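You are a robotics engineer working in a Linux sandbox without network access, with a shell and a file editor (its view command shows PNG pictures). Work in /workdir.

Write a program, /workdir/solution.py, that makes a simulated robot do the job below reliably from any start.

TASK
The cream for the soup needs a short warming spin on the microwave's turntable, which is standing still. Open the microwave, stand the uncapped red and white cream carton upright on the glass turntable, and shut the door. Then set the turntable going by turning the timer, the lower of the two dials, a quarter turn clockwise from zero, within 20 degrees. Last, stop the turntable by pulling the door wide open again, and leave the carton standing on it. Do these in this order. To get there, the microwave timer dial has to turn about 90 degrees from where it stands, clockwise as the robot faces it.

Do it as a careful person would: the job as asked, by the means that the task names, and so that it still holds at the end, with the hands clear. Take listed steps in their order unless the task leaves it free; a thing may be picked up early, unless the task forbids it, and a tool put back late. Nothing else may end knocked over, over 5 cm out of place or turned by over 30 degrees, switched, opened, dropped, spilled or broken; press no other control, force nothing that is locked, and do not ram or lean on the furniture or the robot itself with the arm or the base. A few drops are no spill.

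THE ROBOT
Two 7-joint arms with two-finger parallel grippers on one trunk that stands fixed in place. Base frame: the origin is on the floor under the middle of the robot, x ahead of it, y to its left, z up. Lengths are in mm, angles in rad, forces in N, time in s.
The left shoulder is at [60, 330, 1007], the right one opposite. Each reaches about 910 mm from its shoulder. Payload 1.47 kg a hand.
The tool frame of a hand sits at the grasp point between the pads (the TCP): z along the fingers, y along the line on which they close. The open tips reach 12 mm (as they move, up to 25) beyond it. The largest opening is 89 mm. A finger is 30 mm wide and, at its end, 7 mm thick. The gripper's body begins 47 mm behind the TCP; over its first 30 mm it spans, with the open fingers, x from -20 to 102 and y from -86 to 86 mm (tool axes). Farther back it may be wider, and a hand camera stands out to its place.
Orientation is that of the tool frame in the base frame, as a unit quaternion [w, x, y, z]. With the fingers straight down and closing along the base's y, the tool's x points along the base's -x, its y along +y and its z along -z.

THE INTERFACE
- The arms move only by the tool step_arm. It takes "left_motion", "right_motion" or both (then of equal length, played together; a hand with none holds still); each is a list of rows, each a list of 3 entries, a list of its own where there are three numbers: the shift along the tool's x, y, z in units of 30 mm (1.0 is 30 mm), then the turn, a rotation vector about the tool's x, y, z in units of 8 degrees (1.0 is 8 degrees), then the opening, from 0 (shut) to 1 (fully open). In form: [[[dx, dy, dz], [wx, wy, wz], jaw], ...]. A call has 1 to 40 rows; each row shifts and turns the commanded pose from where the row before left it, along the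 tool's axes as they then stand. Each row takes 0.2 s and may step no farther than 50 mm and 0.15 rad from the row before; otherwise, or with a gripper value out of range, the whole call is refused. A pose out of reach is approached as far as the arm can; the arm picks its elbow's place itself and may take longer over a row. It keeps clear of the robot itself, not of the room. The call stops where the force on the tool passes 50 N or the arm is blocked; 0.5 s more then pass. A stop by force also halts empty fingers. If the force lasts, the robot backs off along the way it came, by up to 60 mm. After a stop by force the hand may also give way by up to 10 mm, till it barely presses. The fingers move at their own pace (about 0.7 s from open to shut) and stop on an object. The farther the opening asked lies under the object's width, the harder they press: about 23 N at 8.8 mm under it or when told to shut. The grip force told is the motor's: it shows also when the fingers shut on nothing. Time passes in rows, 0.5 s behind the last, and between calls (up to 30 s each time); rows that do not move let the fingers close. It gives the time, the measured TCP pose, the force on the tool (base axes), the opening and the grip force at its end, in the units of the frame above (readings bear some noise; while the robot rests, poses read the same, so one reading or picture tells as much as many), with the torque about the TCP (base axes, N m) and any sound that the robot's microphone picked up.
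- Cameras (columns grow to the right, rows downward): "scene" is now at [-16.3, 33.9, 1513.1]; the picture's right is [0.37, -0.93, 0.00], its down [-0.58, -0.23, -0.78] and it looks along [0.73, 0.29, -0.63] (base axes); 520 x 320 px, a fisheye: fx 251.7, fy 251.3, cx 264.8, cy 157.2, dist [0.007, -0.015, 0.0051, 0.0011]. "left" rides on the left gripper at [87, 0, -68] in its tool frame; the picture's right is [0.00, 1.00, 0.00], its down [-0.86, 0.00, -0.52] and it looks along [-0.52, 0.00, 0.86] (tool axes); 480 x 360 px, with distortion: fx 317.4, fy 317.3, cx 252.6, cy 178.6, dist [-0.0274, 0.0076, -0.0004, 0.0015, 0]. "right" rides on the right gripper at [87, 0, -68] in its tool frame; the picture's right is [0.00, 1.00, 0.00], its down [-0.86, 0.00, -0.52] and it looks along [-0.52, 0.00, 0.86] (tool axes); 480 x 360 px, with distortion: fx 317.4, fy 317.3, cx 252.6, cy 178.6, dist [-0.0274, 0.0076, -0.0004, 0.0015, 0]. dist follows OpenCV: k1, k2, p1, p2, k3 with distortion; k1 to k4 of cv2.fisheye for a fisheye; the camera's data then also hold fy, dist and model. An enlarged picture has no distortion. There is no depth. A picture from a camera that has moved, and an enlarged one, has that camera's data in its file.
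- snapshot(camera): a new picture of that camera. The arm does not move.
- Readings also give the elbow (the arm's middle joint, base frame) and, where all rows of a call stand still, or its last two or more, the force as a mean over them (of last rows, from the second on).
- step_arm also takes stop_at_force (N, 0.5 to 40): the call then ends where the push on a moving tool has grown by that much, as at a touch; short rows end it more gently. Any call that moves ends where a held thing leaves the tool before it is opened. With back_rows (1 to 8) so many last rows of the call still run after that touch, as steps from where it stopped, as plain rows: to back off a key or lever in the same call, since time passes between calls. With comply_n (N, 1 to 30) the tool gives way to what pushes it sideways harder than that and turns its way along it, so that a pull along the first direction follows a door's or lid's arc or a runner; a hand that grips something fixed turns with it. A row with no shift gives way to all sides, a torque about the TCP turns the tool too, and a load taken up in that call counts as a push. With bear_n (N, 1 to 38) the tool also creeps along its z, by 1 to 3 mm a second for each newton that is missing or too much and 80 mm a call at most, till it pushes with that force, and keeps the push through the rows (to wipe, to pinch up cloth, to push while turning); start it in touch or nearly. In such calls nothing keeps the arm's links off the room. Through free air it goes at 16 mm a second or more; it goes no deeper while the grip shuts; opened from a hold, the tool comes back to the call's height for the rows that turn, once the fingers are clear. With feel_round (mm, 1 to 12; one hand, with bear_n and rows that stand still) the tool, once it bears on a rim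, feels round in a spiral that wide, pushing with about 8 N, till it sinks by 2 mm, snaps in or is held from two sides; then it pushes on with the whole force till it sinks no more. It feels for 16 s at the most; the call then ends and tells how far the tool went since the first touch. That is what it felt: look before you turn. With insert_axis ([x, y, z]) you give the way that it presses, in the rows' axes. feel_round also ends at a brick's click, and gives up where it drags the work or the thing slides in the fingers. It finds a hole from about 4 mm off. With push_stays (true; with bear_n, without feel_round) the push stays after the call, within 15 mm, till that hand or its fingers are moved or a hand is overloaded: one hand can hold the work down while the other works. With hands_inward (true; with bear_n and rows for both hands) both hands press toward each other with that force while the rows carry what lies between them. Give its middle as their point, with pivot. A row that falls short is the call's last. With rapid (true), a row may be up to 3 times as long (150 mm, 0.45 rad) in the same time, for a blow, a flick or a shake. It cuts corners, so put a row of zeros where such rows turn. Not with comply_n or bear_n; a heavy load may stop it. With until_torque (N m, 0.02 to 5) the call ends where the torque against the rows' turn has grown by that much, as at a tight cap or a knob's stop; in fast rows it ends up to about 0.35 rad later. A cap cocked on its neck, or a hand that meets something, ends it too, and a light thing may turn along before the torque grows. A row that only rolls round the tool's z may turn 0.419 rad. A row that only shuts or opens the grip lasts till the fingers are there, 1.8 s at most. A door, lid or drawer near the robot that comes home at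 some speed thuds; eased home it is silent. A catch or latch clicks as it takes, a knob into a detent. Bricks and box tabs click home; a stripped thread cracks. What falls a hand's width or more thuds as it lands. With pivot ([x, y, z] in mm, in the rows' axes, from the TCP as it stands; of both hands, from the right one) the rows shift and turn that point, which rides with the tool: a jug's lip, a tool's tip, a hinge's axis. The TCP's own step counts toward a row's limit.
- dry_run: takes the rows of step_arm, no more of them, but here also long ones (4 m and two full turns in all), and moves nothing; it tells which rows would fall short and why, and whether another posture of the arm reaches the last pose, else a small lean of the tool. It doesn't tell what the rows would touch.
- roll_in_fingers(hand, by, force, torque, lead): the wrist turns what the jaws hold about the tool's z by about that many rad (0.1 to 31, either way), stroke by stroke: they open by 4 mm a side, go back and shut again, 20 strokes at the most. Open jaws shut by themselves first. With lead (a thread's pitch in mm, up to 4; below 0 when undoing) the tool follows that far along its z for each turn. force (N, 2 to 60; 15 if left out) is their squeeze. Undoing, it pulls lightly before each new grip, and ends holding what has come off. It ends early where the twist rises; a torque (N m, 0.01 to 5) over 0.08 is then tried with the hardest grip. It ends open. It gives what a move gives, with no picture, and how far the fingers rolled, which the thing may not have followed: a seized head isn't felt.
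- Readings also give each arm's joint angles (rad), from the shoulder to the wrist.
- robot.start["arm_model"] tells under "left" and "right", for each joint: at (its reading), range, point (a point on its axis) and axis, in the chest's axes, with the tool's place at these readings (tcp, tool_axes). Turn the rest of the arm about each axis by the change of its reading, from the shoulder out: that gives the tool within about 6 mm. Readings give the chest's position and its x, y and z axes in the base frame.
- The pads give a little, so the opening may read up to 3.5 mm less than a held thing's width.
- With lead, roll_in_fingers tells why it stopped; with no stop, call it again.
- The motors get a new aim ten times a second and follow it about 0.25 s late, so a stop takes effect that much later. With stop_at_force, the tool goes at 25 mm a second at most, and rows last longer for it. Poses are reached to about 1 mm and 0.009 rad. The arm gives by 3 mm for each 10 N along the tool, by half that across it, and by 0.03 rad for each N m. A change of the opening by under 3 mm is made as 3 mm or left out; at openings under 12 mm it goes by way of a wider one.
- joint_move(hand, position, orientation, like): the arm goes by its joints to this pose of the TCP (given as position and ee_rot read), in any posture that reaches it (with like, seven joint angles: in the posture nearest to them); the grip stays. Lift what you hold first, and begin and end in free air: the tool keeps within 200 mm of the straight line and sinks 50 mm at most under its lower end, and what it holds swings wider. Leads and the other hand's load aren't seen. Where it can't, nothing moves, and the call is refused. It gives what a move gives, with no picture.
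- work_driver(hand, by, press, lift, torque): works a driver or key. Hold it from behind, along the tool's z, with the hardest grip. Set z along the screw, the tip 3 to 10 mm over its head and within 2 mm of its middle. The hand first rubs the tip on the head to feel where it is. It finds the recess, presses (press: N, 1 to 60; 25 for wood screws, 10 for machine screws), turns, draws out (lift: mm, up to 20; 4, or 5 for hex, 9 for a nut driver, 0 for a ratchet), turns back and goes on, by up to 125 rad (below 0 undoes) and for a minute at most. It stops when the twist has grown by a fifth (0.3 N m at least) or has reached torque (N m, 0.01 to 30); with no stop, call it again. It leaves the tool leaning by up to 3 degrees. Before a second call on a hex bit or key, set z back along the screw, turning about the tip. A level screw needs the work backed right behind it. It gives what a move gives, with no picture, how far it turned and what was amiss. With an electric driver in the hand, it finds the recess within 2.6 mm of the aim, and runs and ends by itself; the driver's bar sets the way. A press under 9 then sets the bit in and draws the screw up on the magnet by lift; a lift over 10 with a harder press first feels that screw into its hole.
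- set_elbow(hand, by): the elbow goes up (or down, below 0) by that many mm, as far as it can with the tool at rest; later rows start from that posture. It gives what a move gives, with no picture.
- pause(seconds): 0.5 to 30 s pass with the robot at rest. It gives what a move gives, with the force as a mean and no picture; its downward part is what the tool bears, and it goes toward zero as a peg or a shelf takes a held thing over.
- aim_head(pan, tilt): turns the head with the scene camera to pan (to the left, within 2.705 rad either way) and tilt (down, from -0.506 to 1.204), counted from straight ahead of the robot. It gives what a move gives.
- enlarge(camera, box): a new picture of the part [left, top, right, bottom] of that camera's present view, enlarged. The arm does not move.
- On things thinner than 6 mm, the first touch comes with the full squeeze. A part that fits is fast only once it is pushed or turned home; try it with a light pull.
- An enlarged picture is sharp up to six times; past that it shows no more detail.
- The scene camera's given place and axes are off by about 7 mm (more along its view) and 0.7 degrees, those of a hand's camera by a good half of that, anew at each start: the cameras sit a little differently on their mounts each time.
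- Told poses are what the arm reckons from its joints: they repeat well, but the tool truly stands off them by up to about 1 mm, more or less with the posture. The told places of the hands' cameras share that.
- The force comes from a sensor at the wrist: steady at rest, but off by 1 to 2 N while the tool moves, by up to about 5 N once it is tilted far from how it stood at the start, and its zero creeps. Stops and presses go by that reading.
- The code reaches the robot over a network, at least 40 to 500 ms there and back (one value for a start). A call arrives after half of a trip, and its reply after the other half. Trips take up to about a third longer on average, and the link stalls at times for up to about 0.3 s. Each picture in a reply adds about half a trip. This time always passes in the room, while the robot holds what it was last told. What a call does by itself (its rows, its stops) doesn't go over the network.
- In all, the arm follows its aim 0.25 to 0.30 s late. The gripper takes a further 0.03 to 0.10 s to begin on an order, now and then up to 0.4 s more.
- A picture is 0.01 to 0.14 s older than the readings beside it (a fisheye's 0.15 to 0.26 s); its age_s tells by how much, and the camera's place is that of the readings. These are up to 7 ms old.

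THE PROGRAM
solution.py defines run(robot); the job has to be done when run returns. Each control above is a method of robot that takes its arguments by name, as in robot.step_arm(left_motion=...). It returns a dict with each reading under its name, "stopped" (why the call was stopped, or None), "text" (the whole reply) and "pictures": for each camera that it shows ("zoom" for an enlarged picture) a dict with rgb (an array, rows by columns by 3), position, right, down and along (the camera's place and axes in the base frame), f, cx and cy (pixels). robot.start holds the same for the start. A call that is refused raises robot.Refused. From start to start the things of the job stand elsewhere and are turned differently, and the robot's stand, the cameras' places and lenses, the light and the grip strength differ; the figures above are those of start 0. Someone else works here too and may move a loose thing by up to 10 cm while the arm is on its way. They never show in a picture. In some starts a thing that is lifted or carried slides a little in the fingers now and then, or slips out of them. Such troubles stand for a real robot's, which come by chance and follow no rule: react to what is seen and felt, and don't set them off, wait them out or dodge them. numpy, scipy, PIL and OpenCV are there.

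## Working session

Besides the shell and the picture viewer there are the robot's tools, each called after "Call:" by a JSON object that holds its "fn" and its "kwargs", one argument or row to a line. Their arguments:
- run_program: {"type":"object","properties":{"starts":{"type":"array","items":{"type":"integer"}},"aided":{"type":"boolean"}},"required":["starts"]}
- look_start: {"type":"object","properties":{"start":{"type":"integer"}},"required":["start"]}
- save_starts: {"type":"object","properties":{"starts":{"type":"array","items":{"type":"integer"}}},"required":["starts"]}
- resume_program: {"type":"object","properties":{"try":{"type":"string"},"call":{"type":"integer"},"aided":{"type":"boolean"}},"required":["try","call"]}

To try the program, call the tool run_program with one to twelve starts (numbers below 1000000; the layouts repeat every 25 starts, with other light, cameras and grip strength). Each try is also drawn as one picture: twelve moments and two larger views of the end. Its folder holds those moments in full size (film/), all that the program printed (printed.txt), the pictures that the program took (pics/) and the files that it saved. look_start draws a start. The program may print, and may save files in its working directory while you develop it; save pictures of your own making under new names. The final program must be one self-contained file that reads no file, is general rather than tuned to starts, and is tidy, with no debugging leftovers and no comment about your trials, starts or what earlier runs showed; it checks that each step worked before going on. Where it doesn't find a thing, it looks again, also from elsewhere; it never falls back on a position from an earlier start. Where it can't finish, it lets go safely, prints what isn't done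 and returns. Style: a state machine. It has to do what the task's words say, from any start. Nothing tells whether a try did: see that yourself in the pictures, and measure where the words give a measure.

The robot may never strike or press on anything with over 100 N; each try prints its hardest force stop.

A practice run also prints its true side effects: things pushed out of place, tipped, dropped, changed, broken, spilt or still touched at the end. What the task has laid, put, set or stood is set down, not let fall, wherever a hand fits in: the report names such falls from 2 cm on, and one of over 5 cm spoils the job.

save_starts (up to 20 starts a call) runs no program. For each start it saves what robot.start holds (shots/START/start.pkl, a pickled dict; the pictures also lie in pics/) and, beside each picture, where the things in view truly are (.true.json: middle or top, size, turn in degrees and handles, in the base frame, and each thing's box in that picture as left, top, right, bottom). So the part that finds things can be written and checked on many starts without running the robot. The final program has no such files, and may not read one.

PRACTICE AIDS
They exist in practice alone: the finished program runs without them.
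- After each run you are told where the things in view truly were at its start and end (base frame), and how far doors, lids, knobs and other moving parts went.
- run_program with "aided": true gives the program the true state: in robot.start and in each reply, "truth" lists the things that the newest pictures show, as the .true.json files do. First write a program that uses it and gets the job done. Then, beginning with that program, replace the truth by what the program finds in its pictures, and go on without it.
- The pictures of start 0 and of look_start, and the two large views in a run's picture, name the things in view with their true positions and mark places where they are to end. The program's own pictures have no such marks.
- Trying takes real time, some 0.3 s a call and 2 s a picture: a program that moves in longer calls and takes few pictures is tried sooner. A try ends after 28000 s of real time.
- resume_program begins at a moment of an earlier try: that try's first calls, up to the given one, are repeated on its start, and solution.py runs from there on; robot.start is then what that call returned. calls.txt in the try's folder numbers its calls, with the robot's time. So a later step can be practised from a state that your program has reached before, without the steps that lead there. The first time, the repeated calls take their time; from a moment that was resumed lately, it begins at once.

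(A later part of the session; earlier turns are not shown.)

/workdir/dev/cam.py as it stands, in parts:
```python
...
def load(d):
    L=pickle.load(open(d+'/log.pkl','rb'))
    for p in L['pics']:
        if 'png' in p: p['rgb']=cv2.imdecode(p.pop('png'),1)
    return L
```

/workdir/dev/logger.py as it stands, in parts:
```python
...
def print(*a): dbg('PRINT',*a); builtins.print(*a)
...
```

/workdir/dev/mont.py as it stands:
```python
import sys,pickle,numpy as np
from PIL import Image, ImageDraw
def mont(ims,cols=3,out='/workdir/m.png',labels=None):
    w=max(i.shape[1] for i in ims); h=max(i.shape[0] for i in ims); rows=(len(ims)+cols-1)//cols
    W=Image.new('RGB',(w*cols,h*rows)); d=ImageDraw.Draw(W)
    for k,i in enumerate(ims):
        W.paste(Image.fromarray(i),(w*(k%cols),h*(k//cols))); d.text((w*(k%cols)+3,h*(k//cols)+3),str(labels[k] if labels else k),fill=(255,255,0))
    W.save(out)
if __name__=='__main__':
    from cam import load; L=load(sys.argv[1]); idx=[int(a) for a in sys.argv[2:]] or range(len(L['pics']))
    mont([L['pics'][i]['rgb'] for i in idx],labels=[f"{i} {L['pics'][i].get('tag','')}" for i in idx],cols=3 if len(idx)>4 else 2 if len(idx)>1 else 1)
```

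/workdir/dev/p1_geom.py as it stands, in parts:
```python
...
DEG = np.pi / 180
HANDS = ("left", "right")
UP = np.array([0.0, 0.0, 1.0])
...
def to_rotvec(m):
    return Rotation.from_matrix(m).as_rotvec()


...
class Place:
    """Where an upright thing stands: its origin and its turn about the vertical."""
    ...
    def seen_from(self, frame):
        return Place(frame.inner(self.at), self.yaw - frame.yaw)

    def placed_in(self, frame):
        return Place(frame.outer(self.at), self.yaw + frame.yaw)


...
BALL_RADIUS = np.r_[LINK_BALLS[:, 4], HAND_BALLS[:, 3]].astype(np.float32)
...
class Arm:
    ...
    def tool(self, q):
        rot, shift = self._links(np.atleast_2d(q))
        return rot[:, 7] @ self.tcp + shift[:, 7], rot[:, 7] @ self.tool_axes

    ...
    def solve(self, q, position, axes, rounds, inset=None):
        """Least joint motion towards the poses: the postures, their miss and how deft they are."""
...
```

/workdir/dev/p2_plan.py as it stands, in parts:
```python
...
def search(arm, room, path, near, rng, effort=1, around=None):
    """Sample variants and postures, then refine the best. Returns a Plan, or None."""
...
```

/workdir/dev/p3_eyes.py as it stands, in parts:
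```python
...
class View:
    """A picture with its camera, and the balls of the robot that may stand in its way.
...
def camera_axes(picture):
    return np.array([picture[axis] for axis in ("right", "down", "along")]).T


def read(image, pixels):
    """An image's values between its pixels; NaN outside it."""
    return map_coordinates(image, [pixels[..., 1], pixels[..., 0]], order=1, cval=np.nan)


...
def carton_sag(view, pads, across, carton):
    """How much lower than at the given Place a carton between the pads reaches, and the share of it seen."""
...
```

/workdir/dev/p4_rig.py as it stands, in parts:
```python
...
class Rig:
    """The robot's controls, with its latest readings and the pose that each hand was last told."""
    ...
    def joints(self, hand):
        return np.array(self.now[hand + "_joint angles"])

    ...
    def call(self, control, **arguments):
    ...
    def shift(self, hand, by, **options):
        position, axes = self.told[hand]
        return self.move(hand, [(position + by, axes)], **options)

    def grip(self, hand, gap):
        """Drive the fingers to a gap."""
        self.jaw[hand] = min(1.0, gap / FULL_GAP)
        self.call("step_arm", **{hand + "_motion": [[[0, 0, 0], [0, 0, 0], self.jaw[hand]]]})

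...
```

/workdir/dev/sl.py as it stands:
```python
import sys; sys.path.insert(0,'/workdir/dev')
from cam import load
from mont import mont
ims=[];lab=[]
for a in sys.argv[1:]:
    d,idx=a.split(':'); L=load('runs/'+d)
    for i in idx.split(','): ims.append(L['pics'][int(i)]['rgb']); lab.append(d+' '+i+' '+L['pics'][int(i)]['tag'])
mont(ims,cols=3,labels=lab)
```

View /workdir/m.png

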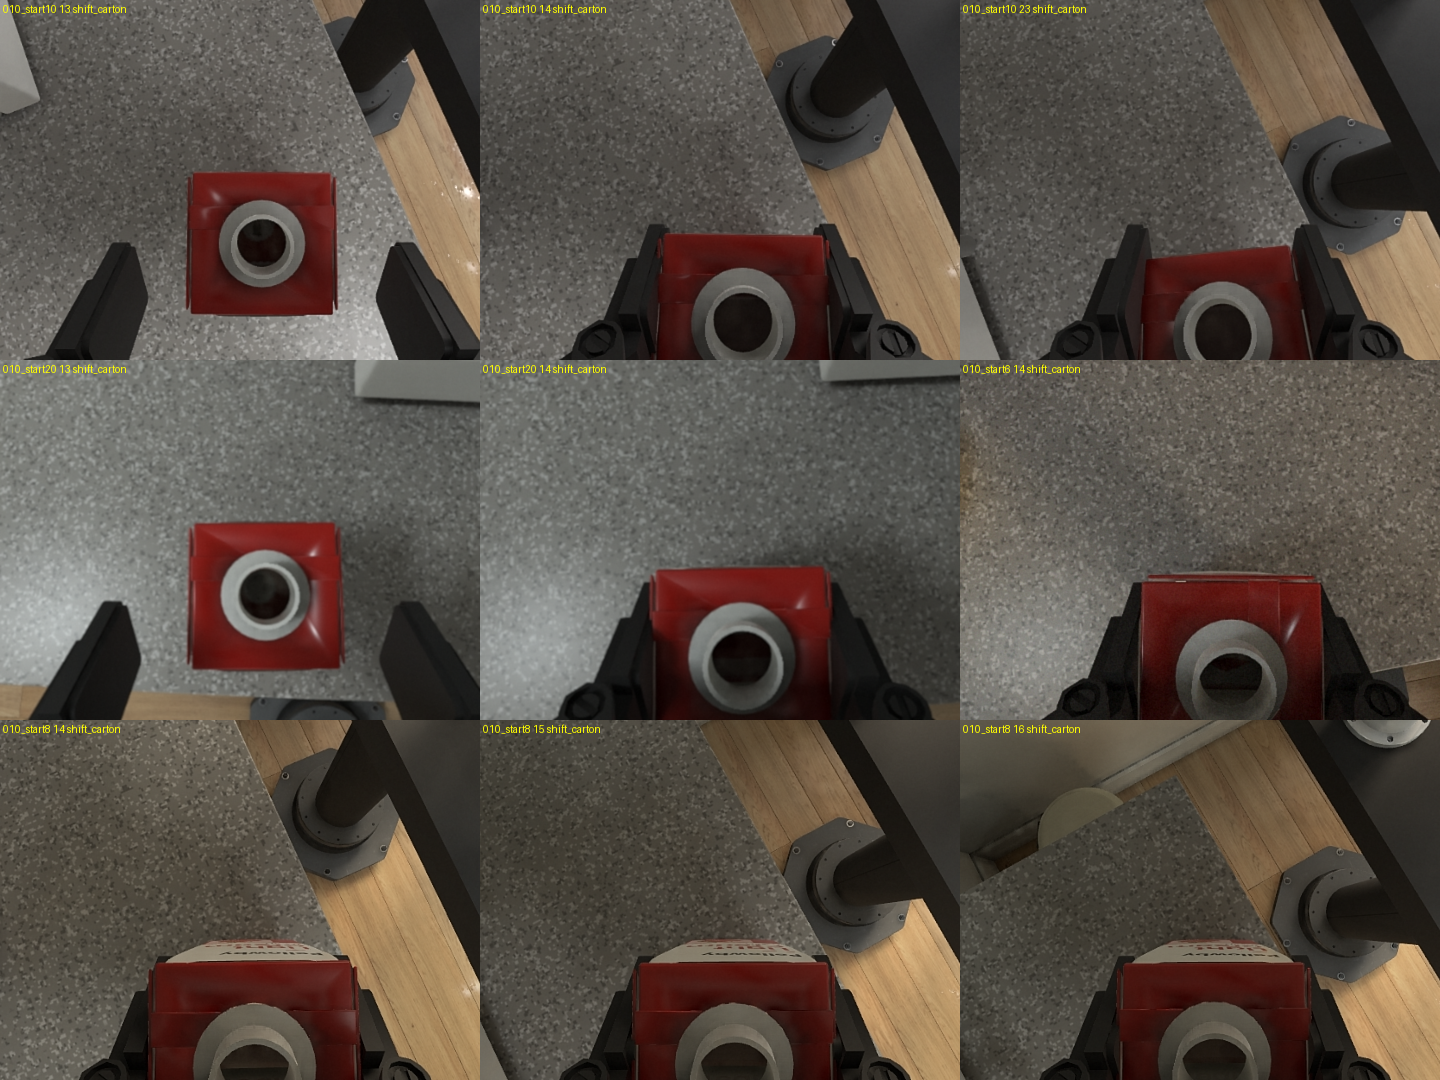

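```bash
cd /workdir && cat > dev/sg.py <<'E'
import sys,glob,pickle; sys.path.insert(0,'/workdir/dev'); sys.path.insert(0,'/workdir')
import numpy as np, re
from cam import load
exec(''.join(open('/workdir/dev/%s.py'%n).read() for n in('p1_geom','p2_plan','p4_rig','p3_eyes')))
np.set_printoptions(precision=1,suppress=True,linewidth=200)
_climb=climb
def climb(*a):
    global last; last=_climb(*a); return last
def pose(st,h):
    w,x,y,z=st[h+'_ee_rot']; return np.array(st[h+'_position']),Rotation.from_quat([x,y,z,w]).as_matrix()
def frame(p,R): return Place(p,np.arctan2(R[1,1],R[0,1]))
for d in sorted(glob.glob('runs/'+sys.argv[1])):
    L=load(d); print(d); txt=open(d+'/debug.txt').read().split('\n'); grip=None
    for line in txt:
        m=re.search(r'standing_cartons #(\d+) \[\[\(\[(.*?)\] (.*?)\)',line)
        if m: seen=Place(np.array(m[2].split(),float),float(m[3])*DEG); seen.at[2]=L['oven_est'][0][2]; t=float(line.split()[0]); grip=None
        m=re.search(r'carton_sag #(\d+)',line)
        if m:
            p=L['pics'][int(m[1])]; h=p['cam']
            if grip is None:
                st=next(r for c,kw,r in L['log'] if r['clock']>t and c=='step_arm' and h+'_motion' in kw and kw[h+'_motion'][-1][2]==0); grip=seen.seen_from(frame(*pose(st,h))); f0=np.array(st[h+'_ft_force'])
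            v=View(p,h,camera_axes(p),L['errors'][h],np.zeros((2*len(BALL_RADIUS),3))); P,R=pose(p['state'],h)
            s=carton_sag(v,P,R[:,1],grip.placed_in(frame(P,R)))
            print('  ',p['tag'][:5],m[1],'sag %.1f share %.2f lean %.0f'%(*s,last[0]/DEG),last[1:],'F',np.array(p['state'][h+'_ft_force'])-f0,'grip',p['state'][h+'_finger_force'],p['state'][h+'_finger_gap'])
E
python3 dev/sg.py '010_start*'
```

```text
runs/010_start1
   shift 14 sag 2.3 share 0.90 lean -7 [2.3 0.3 1.1] F [ 0.1 -0.4 -4.6] grip 27.1 54.2
   shift 15 sag 2.9 share 0.89 lean -1 [ 0.5 -2.3  0.9] F [ 0.4 -0.7 -4.5] grip 27.6 54.2
   shift 16 sag 4.1 share 0.89 lean -3 [ 1.7 -2.7  0.6] F [ 0.5 -0.4 -4.2] grip 27.8 54.2
   load_ 32 sag 0.9 share 0.64 lean 0 [ 1.1 -0.8  2.2] F [-0.2 -0.4 -2.3] grip 26.9 55.3
   load_ 33 sag 0.5 share 0.68 lean 0 [ 0.8 -0.5  2.1] F [ 0.1 -0.1 -2.4] grip 26.7 55.3
   load_ 34 sag 0.4 share 0.81 lean 0 [ 1.7 -0.4  2.4] F [ 0.6  0.1 -2.3] grip 27.4 55.3
runs/010_start10
   shift 14 sag 20.5 share 0.90 lean 3 [  2.6 -19.3  -0.1] F [1.7 0.7 2.3] grip 20.1 54.3
   shift 22 sag 2.1 share 0.96 lean 5 [-2.2 -0.1  0.6] F [-0.4  0.  -2.7] grip 20.9 54.9
   shift 23 sag 27.2 share 0.72 lean 2 [ 10.3 -26.5   1.2] F [-0.2  0.4 -1.7] grip 20.4 55.1
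   shift 31 sag 2.8 share 0.95 lean 8 [-3.3 -0.   0.5] F [-0.2  0.2 -4.8] grip 20.5 54.9
   shift 32 sag 3.0 share 0.95 lean 7 [-3.4 -0.5  0. ] F [-0.3  0.8 -5. ] grip 20.9 54.9
   shift 33 sag 2.0 share 0.95 lean 6 [-2.7  0.4  0.2] F [-0.4  0.2 -5.2] grip 21.0 54.9
   load_ 49 sag 0.0 share 0.65 lean 0 [ 0.7  0.2 -0.7] F [ 0.1 -0.3 -1.6] grip 21.0 54.9
   load_ 50 sag -0.6 share 0.62 lean 0 [ 1.5  0.7 -0.3] F [ 0.2 -0.6 -1.7] grip 20.6 54.9
   load_ 51 sag -0.6 share 0.70 lean 0 [ 1.3  0.7 -0.4] F [ 0.2 -0.4 -1.6] grip 20.7 54.9
runs/010_start12
   shift 14 sag 1.7 share 0.86 lean 1 [-1.5 -1.1  2.2] F [ 0.1 -0.4 -1.9] grip 27.7 54.3
   shift 15 sag 1.3 share 0.91 lean 1 [-2.4 -0.8  3. ] F [ 0.8 -0.8 -2.4] grip 27.8 54.3
   shift 16 sag 3.0 share 0.90 lean 3 [-3.4 -1.9  3.3] F [ 1.1 -0.8 -2.4] grip 27.5 54.3
   load_ 36 sag -0.7 share 0.73 lean 1 [1.2 1.  0.2] F [-0.3 -0.2 -1.9] grip 27.8 54.9
   load_ 37 sag -1.1 share 0.59 lean 0 [1.2 1.2 0.1] F [-0.4  0.  -2.3] grip 28.0 54.9
   load_ 38 sag -0.9 share 0.77 lean 1 [0.7 1.2 0.3] F [-0.6 -0.1 -2.2] grip 28.1 54.9
runs/010_start15
runs/010_start19
   shift 14 sag 0.0 share 0.91 lean 1 [-1.   0.3 -0.2] F [-0.1  0.1 -2.1] grip 28.0 54.5
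   shift 15 sag 2.0 share 0.90 lean 3 [-1.8 -0.7 -0.4] F [ 0.   0.3 -2.4] grip 27.6 54.5
   shift 16 sag 1.2 share 0.90 lean 2 [-0.9 -0.5 -0.2] F [-0.2 -0.1 -2. ] grip 28.6 54.5
   load_ 32 sag 1.2 share 0.55 lean -1 [ 0.6 -0.9 -1.2] F [ 0.1 -0.1 -6.3] grip 27.5 54.7
   load_ 33 sag 1.4 share 0.55 lean -1 [ 1.1 -1.1 -1.1] F [-0.2  0.  -6.4] grip 27.9 54.7
   load_ 34 sag 1.2 share 0.59 lean 1 [-2.4 -0.8 -1.1] F [-0.3  0.  -6.2] grip 27.5 54.7
runs/010_start2
   shift 14 sag 0.5 share 0.90 lean 1 [-1.6 -0.2 -2.2] F [ 0.1  0.5 -4.6] grip 25.2 54.8
   shift 15 sag 7.0 share 0.84 lean -2 [-1.1 -6.2 -2.2] F [ 0.3  0.2 -4.6] grip 24.1 54.4
   shift 16 sag 6.9 share 0.85 lean -2 [-1.3 -6.2 -2.3] F [ 0.2  0.3 -4.6] grip 24.1 54.4
   load_ 32 sag 4.4 share 0.73 lean 4 [ 2.9 -2.6  0. ] F [ 0.   0.  -2.1] grip 24.8 54.8
   load_ 33 sag 4.3 share 0.66 lean 4 [ 3.5 -2.6 -0.3] F [-0.1  0.  -1.9] grip 24.6 54.8
   load_ 34 sag 4.4 share 0.79 lean 4 [ 3.  -2.6  0. ] F [-0.1 -0.1 -2.4] grip 24.5 54.8
runs/010_start20
   shift 14 sag 24.0 share 0.83 lean 16 [ -9.2 -20.4  -2.2] F [ 1.4 -0.1  2.6] grip 27.6 54.4
   shift 22 sag 3.4 share 0.95 lean 11 [-4.9 -0.1 -1.8] F [ 0.6  0.  -2.3] grip 28.0 54.4
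   shift 23 sag 2.0 share 0.93 lean 3 [-0.7 -0.7 -1.2] F [ 0.6  0.3 -2.6] grip 27.7 54.4
   shift 24 sag 6.8 share 0.83 lean 18 [-8.1 -3.2 -1.6] F [ 0.5  0.5 -2. ] grip 27.8 54.4
   load_ 40 sag 0.6 share 0.77 lean 0 [ 0.4 -0.5 -1.4] F [ 0.  -0.1 -2.1] grip 27.0 54.7
   load_ 41 sag 0.5 share 0.75 lean -0 [ 0.9 -0.4 -1.7] F [ 0.3  0.3 -2.4] grip 26.5 54.7
   load_ 42 sag 0.8 share 0.78 lean -0 [ 0.5 -0.7 -1.2] F [-0.5  1.4 -1.7] grip 27.8 54.7
runs/010_start4
   shift 14 sag 0.9 share 0.92 lean 1 [-1.9 -0.4 -2.6] F [ 0.4 -0.3 -2.1] grip 27.5 54.4
   shift 15 sag 1.0 share 0.90 lean 0 [-1.  -0.9 -2. ] F [ 0.5 -0.4 -2.4] grip 27.7 54.4
   shift 16 sag 1.6 share 0.90 lean 1 [-1.3 -1.2 -1.8] F [ 0.4 -0.1 -1.7] grip 27.6 54.4
   load_ 32 sag -0.3 share 0.63 lean 0 [-0.2  0.5 -1.8] F [ 1.   0.  -6.3] grip 27.3 54.7
   load_ 33 sag 0.1 share 0.69 lean 0 [ 0.   0.  -1.5] F [ 1.   0.  -6.1] grip 27.7 54.7
   load_ 34 sag -0.5 share 0.78 lean 0 [ 0.8  0.5 -2. ] F [ 1.1  0.1 -6.3] grip 27.6 54.7
runs/010_start5
   shift 14 sag -0.3 share 0.95 lean -1 [ 0.6  0.7 -1.1] F [ 0.   0.5 -2. ] grip 27.7 54.2
   shift 15 sag 3.4 share 0.84 lean 12 [-5.6 -0.1 -0.9] F [ 0.2  0.5 -1.8] grip 27.4 54.2
   shift 16 sag 0.4 share 0.94 lean -2 [ 1.5  0.6 -1.1] F [ 0.2  0.1 -1.8] grip 27.6 54.2
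   load_ 32 sag 1.9 share 0.46 lean -1 [-1.4 -1.6 -1.1] F [ 0.1 -0.1 -1.7] grip 27.9 54.9
   load_ 33 sag 1.7 share 0.57 lean -0 [-0.7 -1.5 -1.5] F [-0.4 -0.3 -2. ] grip 27.4 54.9
   load_ 34 sag 1.5 share 0.56 lean 1 [-3.5 -1.2 -0.8] F [ 0.1 -0.6 -1.9] grip 27.7 54.9
runs/010_start6
   shift 14 sag 2.8 share 0.90 lean -2 [-0.5 -2.1 -1.9] F [-0.4 -0.7 -4.8] grip 26.1 54.4
   shift 22 sag 2.5 share 0.91 lean -1 [-0.3 -1.9 -1.4] F [ 0.2  0.6 -2.4] grip 26.0 54.4
   shift 23 sag 3.4 share 0.89 lean -2 [ 0.2 -2.7 -1.4] F [ 0.6  0.  -1.9] grip 25.9 54.4
   shift 24 sag 6.0 share 0.78 lean -11 [ 4.8 -2.8 -1.1] F [ 0.3  0.1 -2.4] grip 26.0 54.4
   load_ 40 sag 1.8 share 0.67 lean -0 [ 1.4 -1.6 -1.2] F [-0.1  0.5 -1.7] grip 25.9 54.7
   load_ 41 sag 2.3 share 0.63 lean 0 [ 0.1 -2.2 -1.5] F [ 0.   0.5 -1.9] grip 25.8 54.7
   load_ 42 sag 2.0 share 0.75 lean -0 [ 1.4 -1.8 -1.2] F [ 0.1  0.3 -2.3] grip 26.2 54.7
runs/010_start7
   shift 14 sag -1.0 share 0.95 lean -1 [ 0.7  1.6 -3.3] F [ 0.5  0.8 -2.2] grip 27.5 54.4
   shift 15 sag -0.1 share 0.93 lean 1 [ 0.4  0.4 -3.1] F [-0.2  0.9 -1.8] grip 27.8 54.4
   shift 16 sag 7.8 share 0.86 lean 3 [-1.3 -6.7 -2.5] F [-0.2  0.9 -2.1] grip 27.4 54.4
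   load_ 32 sag 0.5 share 0.53 lean 1 [-1.5  0.   0. ] F [ 0.6 -0.1 -2.1] grip 27.4 54.7
   load_ 33 sag 0.7 share 0.52 lean -1 [ 1.  -0.4 -0.1] F [ 0.8  0.2 -1.7] grip 27.3 54.7
   load_ 34 sag 0.7 share 0.63 lean 0 [ 0.1 -0.7  0. ] F [ 0.8  0.  -1.9] grip 27.7 54.7
runs/010_start8
   shift 14 sag 1.6 share 0.97 lean 3 [-1.1 -0.2  0.5] F [-0.1  0.4 -2.3] grip 28.4 54.3
   shift 15 sag 3.1 share 0.93 lean -1 [ 1.2 -2.5  0.3] F [-0.2  0.1 -2.2] grip 27.1 54.3
   shift 16 sag 13.1 share 0.96 lean 11 [-3.8 -9.8  0.5] F [ 0.5 -0.1 -1.9] grip 27.5 54.3
   load_ 32 sag 0.5 share 0.71 lean 0 [ 0.8 -0.5  0.7] F [ 0.4 -0.7 -1.5] grip 27.4 54.8
   load_ 33 sag 7.7 share 0.75 lean 7 [ 3.2 -4.8  1. ] F [-0.1 -0.2 -1.7] grip 27.3 54.8
   load_ 34 sag 8.2 share 0.82 lean 7 [ 3.4 -5.2  1.2] F [ 0.1 -0.3 -1.4] grip 27.5 54.8
```

```bash
cd /workdir && grep -B8 -A8 "refused" runs/010_start{12,19}/debug.txt | cut -c1-220; python3 - <<'E'
import sys; sys.path.insert(0,'dev')
from cam import load
import numpy as np
np.set_printoptions(precision=2,suppress=True,linewidth=200)
for s in (12,19):
    L=load(f'runs/010_start{s}')
    for i,(c,kw,r) in enumerate(L['log']):
        if 'REFUSED' in c:
            h=kw['hand']; print(s,h,np.array(r[h+'_joint angles']),np.array(kw['like']),r[h+'_position'],np.array(kw['position']), r[HANDS if 0 else ('left' if h=='right' else 'right')+'_joint angles'])
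L=load('runs/010_start6')
print([r['stopped'] for c,kw,r in L['log'] if r.get('stopped')][:1])
E
grep -h "learn" runs/010_*/debug.txt | grep False | cut -c1-100; grep -h "JOINT ERR" runs/010_*/debug.txt | cut -c1-200; python3 dev/sl.py 010_start6:3,4,11
```

```text
runs/010_start12/debug.txt-  69.2     route #16 left 2
runs/010_start12/debug.txt-  74.9     door_scores #18 0 0.88
runs/010_start12/debug.txt-  76.4     standing_cartons #19 [[([ 230.  -453.7  908.4] 80.4), 0.51], [([ 229.  -451.9  910.1] 168.0), 0.27], [([ 868.9 -250.8  910.3] 168.3), 0.17]]
runs/010_start12/debug.txt-  76.4     standing_cartons #20 [[([ 226.5 -450.8  910.1] 79.8), 0.87]]
runs/010_start12/debug.txt-  76.4     carton_at #20 ([-173.5 -366.5    0. ] 124.8)
runs/010_start12/debug.txt-  76.4 == open_door
runs/010_start12/debug.txt-  76.4     plan #20 DoorPath left m0.97 [  7.   6. 165. -10.  -9.  17.]
runs/010_start12/debug.txt-  76.4     route #20 left 3
runs/010_start12/debug.txt:  79.8 PRINT Trouble in open_door: joint_move was refused: it found no way there; nothing moved
runs/010_start12/debug.txt-  79.8 == let_go
runs/010_start12/debug.txt-  79.8 == check
runs/010_start12/debug.txt-  79.8     route #20 left 2
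runs/010_start12/debug.txt-  82.5     door_scores #22 0 0.88
runs/010_start12/debug.txt-  83.9     standing_cartons #23 [[([ 229.  -452.2  910.3] 80.4), 0.51], [([ 229.  -451.9  910. ] 168.0), 0.27], [([ 870.1 -251.3  909.7] 168.6), 0.16]]
runs/010_start12/debug.txt-  83.9     standing_cartons #24 [[([ 225.1 -448.7  912.7] 79.8), 0.87]]
runs/010_start12/debug.txt-  83.9     carton_at #24 ([-176. -366.    0.] 124.8)
runs/010_start12/debug.txt-  83.9 == open_door
--
runs/010_start19/debug.txt- 117.5     standing_cartons #31 [[([ 192.6 -485.2  909.5] 106.5), 0.58]]
runs/010_start19/debug.txt- 117.5     carton_at #31 ([-173.3 -364.4    0. ] 151.3)
runs/010_start19/debug.txt- 123.5     carton_sag #32 [1.18, 0.55]
runs/010_start19/debug.txt- 126.8     carton_sag #33 [1.45, 0.55]
runs/010_start19/debug.txt- 135.1     carton_sag #34 [1.22, 0.59]
runs/010_start19/debug.txt- 137.2    step right stopped in row 7 (right hand): the force on the tool changed [561.2, -588.8, 1015.4] [0.2, -0.4, 1.1] 54.7 
runs/010_start19/debug.txt- 142.8 == check
runs/010_start19/debug.txt- 142.8     route #34 right 3
runs/010_start19/debug.txt: 145.0 PRINT Trouble in check: joint_move was refused: it found no way there; nothing moved
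runs/010_start19/debug.txt- 145.0 == let_go
runs/010_start19/debug.txt- 145.0 == check
runs/010_start19/debug.txt- 145.0     route #34 right 2
runs/010_start19/debug.txt- 151.4     door_scores #36 93 0.52
runs/010_start19/debug.txt- 152.7     standing_cartons #38 [[([ 559.3 -588.3  962.5] 77.1), 0.91]]
runs/010_start19/debug.txt- 152.7     carton_at #38 ([ 159.7 -179.2   52. ] 121.9)
runs/010_start19/debug.txt- 152.7 == shut_door
runs/010_start19/debug.txt- 152.7     plan #38 DoorPath right m1.29 [ 49.  39. 145. -12.  -0.  13.]
12 left [ 0.96 -0.24  0.03  1.36 -1.16  2.08 -2.04] [ 0.77  0.33  0.61  1.37 -1.73  1.66 -1.88] [390.3, 247.0, 1409.2] [ 475.65 -127.5  1309.06] [1.014, -0.824, -0.473, 1.372, -0.553, 2.454, -2.204]
19 right [-0.51 -0.96 -0.12  2.66  1.45  1.72 -2.45] [-0.17 -1.41 -0.31  2.39  1.03  2.15 -2.44] [333.8, -231.7, 1237.2] [  63.94 -187.72 1271.71] [1.005, -0.822, -0.469, 1.375, -0.552, 2.449, -2.206]
["stopped in row 9 (left hand): the force on the tool changed by as much as was asked; the commanded pose now lies on the row's line, as far along as the tool got"]
 218.7     learn #47 False right  ([ 572.2 -348.6  909.7] -44.8) [-1.34 -1.06  3.19  0.1  -0.24  0.2
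   9.0     learn #3 False left fingers ([603.8 213.7 919.1] 0.6) [0. 0. 0. 0. 0. 0.]
   9.0     learn #4 False right fingers ([603.8 213.7 919.1] 0.6) [0. 0. 0. 0. 0. 0.]
  17.8     learn #9 False right fingers ([603.8 213.7 919.1] 0.6) [0. 0. 0. 0. 0. 0.]
  20.1     learn #10 False right fingers ([599.  207.2 918.7] 0.1) [ 0.55  0.76  4.03 -0.03  0.09 -0
  35.9     learn #11 False left fingers ([602.1 209.3 917.5] 0.2) [0. 0. 0. 0. 0. 0.]
  37.5     learn #12 False left fingers ([602.1 209.3 917.5] 0.2) [0. 0. 0. 0. 0. 0.]
  39.1     learn #13 False left fingers ([602.1 209.3 917.5] 0.2) [0. 0. 0. 0. 0. 0.]
  71.3     learn #19 False left fingers ([602.1 209.3 917.5] 0.2) [0. 0. 0. 0. 0. 0.]
   3.2    JOINT ERR 0.42 left [ 0.93 -0.25 -0.31  1.38 -0.08  2.   -2.54] [ 1.03 -0.83 -0.47  1.37 -0.56  2.46 -2.19] [ 0.61 -0.69 -0.48  1.41 -0.4   2.31 -2.49]
   7.6    JOINT ERR 0.44 right [ 0.9  -0.26 -0.11  1.38 -0.03  2.02 -2.37] [ 1.03 -0.83 -0.47  1.37 -0.56  2.46 -2.19] [ 0.59 -0.68 -0.48  1.42 -0.4   2.3  -2.5 ]
 263.9    JOINT ERR 0.22 left [ 1.09 -1.41 -0.96  2.36 -0.31  1.51 -1.07] [ 1.06 -1.12 -0.71  1.87 -0.44  1.99 -1.63] [ 0.84 -0.96 -0.73  1.89 -0.31  1.9  -1.82]
 141.6    JOINT ERR 0.44 left [ 0.94 -0.23 -0.35  1.34  0.08  1.92 -1.83] [ 1.03 -0.83 -0.47  1.37 -0.56  2.46 -2.19] [ 0.59 -0.69 -0.47  1.42 -0.4   2.3  -2.5 ]
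 221.4    JOINT ERR 0.52 right [ 0.33 -1.   -0.33  1.93  0.5   1.32 -1.24] [ 0.01 -1.1  -0.26  2.22  1.01  0.74 -0.75] [-0.51 -0.99 -0.18  2.19  1.38  1.13 -0.9 ]
 242.5    JOINT ERR 0.73 right [-0.22 -1.72 -1.24  2.82  2.67 -0.49  0.64] [-0.09 -1.59 -0.99  2.54  2.21 -0.08  0.24] [-0.54 -1.07 -0.87  2.71  1.81  0.53  0.97]
 244.3    JOINT ERR 0.30 right [-0.54 -1.07 -0.87  2.71  1.81  0.53  0.97] [-0.23 -1.02 -0.79  2.44  1.34  0.91  0.34] [-0.52 -0.81 -0.69  2.43  1.5   1.2   0.3 ]
 184.4    JOINT ERR 0.39 right [ 0.58 -0.86 -0.49  1.64 -0.92  1.87 -1.93] [ 0.21 -0.93 -0.5   1.91 -1.34  1.32 -1.64] [ 0.6  -1.1  -0.47  1.9  -1.62  1.67 -1.62]
 188.1    JOINT ERR 1.87 right [ 0.6  -1.1  -0.47  1.9  -1.62  1.67 -1.62] [-0.04 -1.08 -0.5   2.22 -1.85  1.05 -1.41] [-1.91 -0.64  0.29  1.82 -2.57 -0.36  0.18]
 208.5    JOINT ERR 0.29 right [ 0.08 -0.89 -1.31  2.02 -1.68  0.42 -1.41] [ 0.41 -0.89 -1.02  1.8  -1.32  1.12 -1.68] [ 0.18 -0.65 -1.06  1.83 -1.03  0.87 -1.77]
   4.7    JOINT ERR 0.45 left [ 1.02 -0.3  -0.37  1.41 -0.12  2.01 -2.52] [ 1.03 -0.83 -0.47  1.37 -0.56  2.46 -2.19] [ 0.58 -0.68 -0.47  1.42 -0.4   2.3  -2.5 ]
 123.6    JOINT ERR 0.25 left [ 1.12 -1.53 -0.91  2.39 -0.39  1.53 -0.92] [ 1.07 -1.18 -0.69  1.88 -0.48  2.   -1.56] [ 0.82 -1.   -0.72  1.9  -0.33  1.89 -1.78]
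 237.3    JOINT ERR 2.20 right [ 0.67 -0.87 -0.45  1.66 -0.93  1.84 -1.98] [ 0.34 -0.94 -0.41  1.97 -1.33  1.23 -1.76] [-1.78 -0.38  0.49  1.28 -2.75 -0.96  0.35]
  88.6    JOINT ERR 0.20 left [ 0.81 -0.23  0.05  1.34 -0.84  1.94 -0.78] [ 0.63  0.06  0.36  1.33 -0.96  1.68 -0.08] [ 0.82  0.06  0.15  1.33 -0.95  1.67 -0.09]
 292.7    JOINT ERR 0.27 left [ 1.31 -1.52 -0.92  2.52 -0.4   1.29 -0.79] [ 1.21 -1.29 -0.77  2.13 -0.46  1.68 -1.25] [ 0.94 -1.06 -0.77  2.16 -0.24  1.56 -1.51]
   4.6    JOINT ERR 0.44 right [ 1.16 -0.24 -0.47  1.35 -0.12  2.   -2.49] [ 1.03 -0.83 -0.47  1.37 -0.56  2.46 -2.19] [ 0.59 -0.69 -0.48  1.42 -0.4   2.31 -2.51]
 254.4    JOINT ERR 0.24 left [ 1.13 -1.46 -0.94  2.34 -0.33  1.54 -1.02] [ 1.08 -1.15 -0.7   1.85 -0.45  2.   -1.6 ] [ 0.84 -0.97 -0.73  1.88 -0.31  1.9  -1.81]
   3.2    JOINT ERR 0.44 left [ 0.95 -0.27 -0.33  1.39 -0.09  2.   -2.54] [ 1.03 -0.83 -0.47  1.37 -0.56  2.46 -2.19] [ 0.59 -0.69 -0.48  1.41 -0.4   2.31 -2.5 ]
  59.4    JOINT ERR 0.20 left [ 0.55  0.35  0.2   1.28  0.55  1.39 -1.42] [ 0.71 -0.04 -0.02  1.31  0.18  1.75 -1.67] [ 0.5  -0.04  0.17  1.31  0.19  1.75 -1.68]
 237.2    JOINT ERR 0.39 left [ 1.18 -1.57 -0.85  2.37 -0.35  1.68 -0.97] [ 1.1  -1.2  -0.66  1.87 -0.45  2.07 -1.58] [ 0.71 -0.93 -0.69  1.9  -0.25  1.93 -1.92]
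```

View /workdir/m.png

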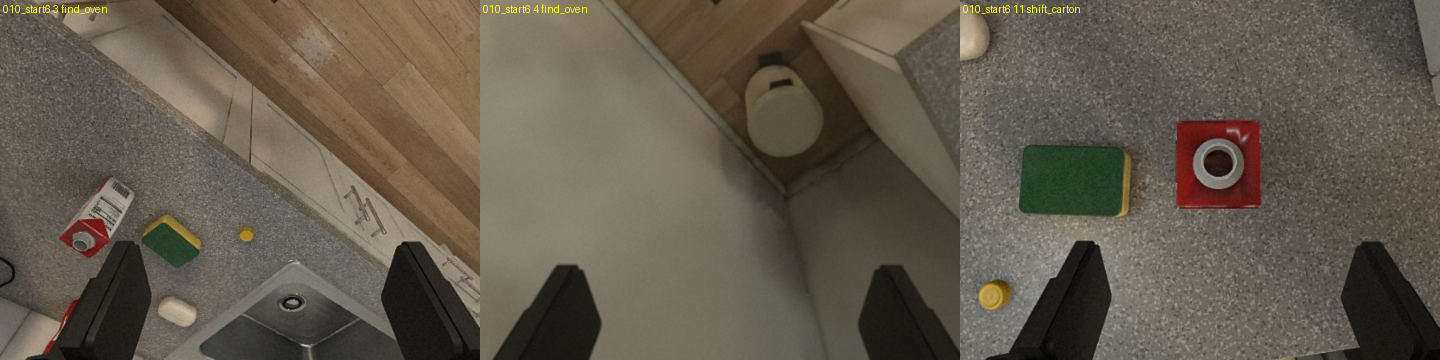

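```bash
cd /workdir && cat > dev/e5.py <<'E'

import pickle
REST = np.array([1.03, -0.83, -0.47, 1.37, -0.56, 2.46, -2.19])
def null(arm,q):
    e=1e-4; P,R=arm.tool(q); Q=q+e*np.eye(7); P2,R2=arm.tool(Q)
    J=np.c_[(P2-P)/300,[to_rotvec(r@R[0].T) for r in R2]].T/e
    return np.linalg.svd(J)[2][-1]
def sweep(arm,q,n,d):
    P,R=arm.tool(q); out=[]; v=null(arm,q)*d
    for i in range(n):
        w=null(arm,q); v=w*np.sign(w@v); q=arm.solve((q+0.12*v)[None],P,R,6)[0][0]; out.append(q)
    return out
def run(robot):
    rig=Rig(robot); h='right'; arm=rig.arms[h]; res=[]
    np.set_printoptions(precision=2,suppress=True,linewidth=200)
    def go(q,like=None,tag=''):
        (p,),(a,)=arm.tool(q); x,y,z,w=Rotation.from_matrix(a).as_quat().tolist(); q0=rig.joints(h); like=q if like is None else like; t=rig.now['clock']
        try: r=rig.call('joint_move',hand=h,position=p.tolist(),orientation=[w,x,y,z],like=like.tolist()); s=r['stopped']
        except Trouble as e: s=str(e)
        print(tag,'%.2f'%np.abs(rig.joints(h)-like).max(),like,rig.joints(h),np.array(rig.now[h+'_elbow']).round(),'%.1f'%(rig.now['clock']-t),s or '')
    rig.shift(h,80*UP); go(REST); go(REST)
    for base in (REST,np.array([0.67,-0.87,-0.45,1.66,-0.93,1.84,-1.98]),np.array([0.34,-0.94,-0.41,1.97,-1.33,1.23,-1.76])):
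        print('---'); go(base); go(base)
        up=sweep(arm,base,8,1); dn=sweep(arm,base,8,-1)
        for l in up+up[::-1]+[base]+dn+dn[::-1]+[base]: go(base,l)
E
cat dev/p1_geom.py dev/p4_rig.py dev/e5.py > solution.py
cat > dev/fc.py <<'E'
import sys,glob,pickle; sys.path.insert(0,'/workdir/dev')
import numpy as np
from cam import load
from mont import mont
exec(''.join(open('/workdir/dev/%s.py'%n).read() for n in('p1_geom','p2_plan','p4_rig','p3_eyes')))
np.set_printoptions(precision=2,suppress=True,linewidth=200)
def pose(st,h):
    w,x,y,z=st[h+'_ee_rot']; return np.array(st[h+'_position']),Rotation.from_quat([x,y,z,w]).as_matrix()
for d in ('runs/010_start6','runs/010_start7'):
    L=load(d); ims=[]
    for i in (3,4):
        p=L['pics'][i]; h=p['cam']; P,R=pose(p['state'],h); M=camera_axes(p)
        print(d,h,(p['position']-P)@R,(R.T@M).round(3).tolist(),p['f'],p['cx'],p['cy'],p['state'][h+'_finger_gap'])
        import json; j=json.load(open(d+'/pics/000_%s.json'%h)); P0,R0=pose(L['start'],h); print('   start',(np.array(j['position'])-P0)@R0, L['start'][h+'_finger_gap'])
E
python3 dev/fc.py; ls runs/010_start6/pics | head
```

```text
runs/010_start6 left [ 85.45   0.54 -66.8 ] [[-0.0, -0.856, -0.518], [1.0, 0.0, -0.0], [0.0, -0.518, 0.856]] 317.4 252.6 178.6 88.9
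   start [ 86.53   0.9  -67.23] 88.9
runs/010_start6 right [ 86.84   0.11 -66.96] [[-0.0, -0.856, -0.518], [1.0, -0.001, 0.001], [-0.001, -0.518, 0.856]] 317.4 252.6 178.6 88.9
   start [ 86.86   0.41 -67.37] 88.9
runs/010_start7 left [ 86.03   0.9  -67.17] [[0.0, -0.856, -0.517], [1.0, 0.001, -0.001], [0.001, -0.517, 0.856]] 317.4 252.6 178.6 89.0
   start [ 86.7    0.87 -67.3 ] 89.0
runs/010_start7 right [ 87.03  -0.15 -67.44] [[0.001, -0.855, -0.519], [1.0, 0.002, -0.0], [0.001, -0.519, 0.855]] 317.4 252.6 178.6 89.0
   start [ 86.6   0.  -67.3] 89.0
000_left.json
000_left.png
000_right.json
000_right.png
000_scene.json
000_scene.png
008_scene.json
008_scene.png
010_scene.json
010_scene.png
```

Call:
{"fn": "run_program", "kwargs": {
  "starts": [0],
  "aided": true
}}

```text
start 0: the program ran to its end; ended at 114 s after 111 calls; force stops 0; side effects: none; picture: runs/011_start0/film.png
truly, at the start (base frame, mm): microwave door middle [666.0, 86.0, 1051.0], turned to 0.0 degrees (shut 0.0, open 100.0); light cream carton middle [534.0, 443.0, 976.0], turned -101.0 degrees; microwave plate top [831.0, 78.0, 962.0], turned -90.0 degrees; microwave timer dial middle [638.0, -143.0, 1007.0], turned to 0.0 degrees (shut 0.0, open 300.0)
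truly, at the end (base frame, mm): microwave door middle [666.0, 86.0, 1051.0], turned to 0.0 degrees (shut 0.0, open 100.0); light cream carton middle [534.0, 443.0, 976.0], turned -101.0 degrees; microwave plate top [831.0, 78.0, 962.0], turned -90.0 degrees; microwave timer dial middle [638.0, -143.0, 1007.0], turned to 0.0 degrees (shut 0.0, open 300.0)
truly, parts that move: microwave door turns from 0 (shut) to 100 (open) degrees: 0 at the start, 0 to 0 on the way, 0 at the end; microwave timer dial turns from 0 (shut) to 300 (open) degrees: 0 at the start, 0 to 0 on the way, 0 at the end

 2.39 [ 0.58 -1.03 -0.42  1.96 -1.49  1.43 -1.73] [-1.81 -0.4   0.5   1.3  -2.72 -0.96  0.33] [ 101. -267. 1295.] 0.9 
 2.33 [ 0.5  -1.   -0.42  1.96 -1.44  1.36 -1.74] [-1.81 -0.4   0.5   1.3  -2.72 -0.96  0.33] [ 101. -267. 1295.] 0.9 
 2.27 [ 0.42 -0.97 -0.42  1.97 -1.38  1.29 -1.75] [-1.85 -0.41  0.51  1.3  -2.69 -0.97  0.31] [ 105. -266. 1294.] 0.9 
 2.20 [ 0.34 -0.94 -0.41  1.97 -1.33  1.23 -1.76] [-1.84 -0.41  0.51  1.3  -2.69 -0.97  0.31] [ 104. -266. 1294.] 0.9 
 2.14 [ 0.26 -0.91 -0.4   1.97 -1.28  1.17 -1.77] [-1.84 -0.41  0.51  1.3  -2.69 -0.97  0.31] [ 104. -266. 1294.] 0.9 
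 2.10 [ 0.18 -0.89 -0.39  1.98 -1.22  1.11 -1.79] [-1.84 -0.41  0.51  1.3  -2.69 -0.97  0.31] [ 104. -266. 1294.] 0.9 
 2.10 [ 0.1  -0.86 -0.37  1.98 -1.16  1.05 -1.81] [-1.88 -0.41  0.51  1.3  -2.65 -0.98  0.29] [ 108. -265. 1294.] 0.9 
 2.13 [ 0.02 -0.84 -0.36  1.99 -1.11  1.   -1.84] [-1.88 -0.41  0.51  1.3  -2.65 -0.98  0.29] [ 108. -265. 1294.] 0.9 
 2.13 [-0.07 -0.82 -0.33  2.   -1.05  0.94 -1.86] [-2.2  -0.51  0.55  1.34 -2.33 -1.07  0.09] [ 143. -262. 1284.] 1.2 
 2.05 [-0.15 -0.8  -0.31  2.   -0.99  0.9  -1.89] [-2.19 -0.51  0.55  1.34 -2.33 -1.07  0.09] [ 143. -262. 1285.] 0.9 
 2.02 [-0.23 -0.79 -0.28  2.01 -0.92  0.85 -1.93] [-2.19 -0.51  0.55  1.34 -2.33 -1.07  0.09] [ 143. -262. 1285.] 1.0 
 2.05 [-0.3  -0.77 -0.25  2.02 -0.86  0.81 -1.96] [-2.19 -0.51  0.55  1.34 -2.33 -1.07  0.09] [ 143. -262. 1285.] 0.8 
 2.05 [-0.3  -0.77 -0.25  2.02 -0.86  0.81 -1.96] [-2.19 -0.51  0.55  1.34 -2.33 -1.07  0.09] [ 143. -262. 1285.] 0.9 
 2.02 [-0.23 -0.79 -0.28  2.01 -0.92  0.85 -1.93] [-2.19 -0.51  0.55  1.34 -2.33 -1.07  0.09] [ 143. -262. 1285.] 0.9 
 2.05 [-0.15 -0.8  -0.31  2.   -0.99  0.9  -1.89] [-2.19 -0.51  0.55  1.34 -2.33 -1.07  0.09] [ 143. -262. 1285.] 0.9 
 2.13 [-0.07 -0.82 -0.33  2.   -1.05  0.94 -1.86] [-2.19 -0.51  0.55  1.34 -2.33 -1.07  0.09] [ 143. -262. 1285.] 0.9 
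 2.17 [ 0.02 -0.84 -0.36  1.99 -1.11  1.   -1.84] [-2.15 -0.49  0.55  1.33 -2.37 -1.06  0.11] [ 138. -262. 1286.] 0.9 
 2.25 [ 0.1  -0.86 -0.37  1.98 -1.16  1.05 -1.81] [-2.15 -0.5   0.55  1.34 -2.37 -1.05  0.11] [ 138. -262. 1286.] 0.9 
 2.15 [ 0.18 -0.89 -0.39  1.98 -1.22  1.11 -1.79] [-1.77 -0.38  0.49  1.29 -2.77 -0.96  0.36] [  97. -270. 1296.] 1.3 
 2.13 [ 0.26 -0.91 -0.4   1.97 -1.28  1.17 -1.77] [-1.77 -0.38  0.49  1.29 -2.77 -0.96  0.36] [  98. -269. 1296.] 1.0 
 2.19 [ 0.34 -0.94 -0.41  1.97 -1.33  1.23 -1.76] [-1.77 -0.38  0.49  1.29 -2.77 -0.96  0.36] [  97. -269. 1296.] 0.9
```

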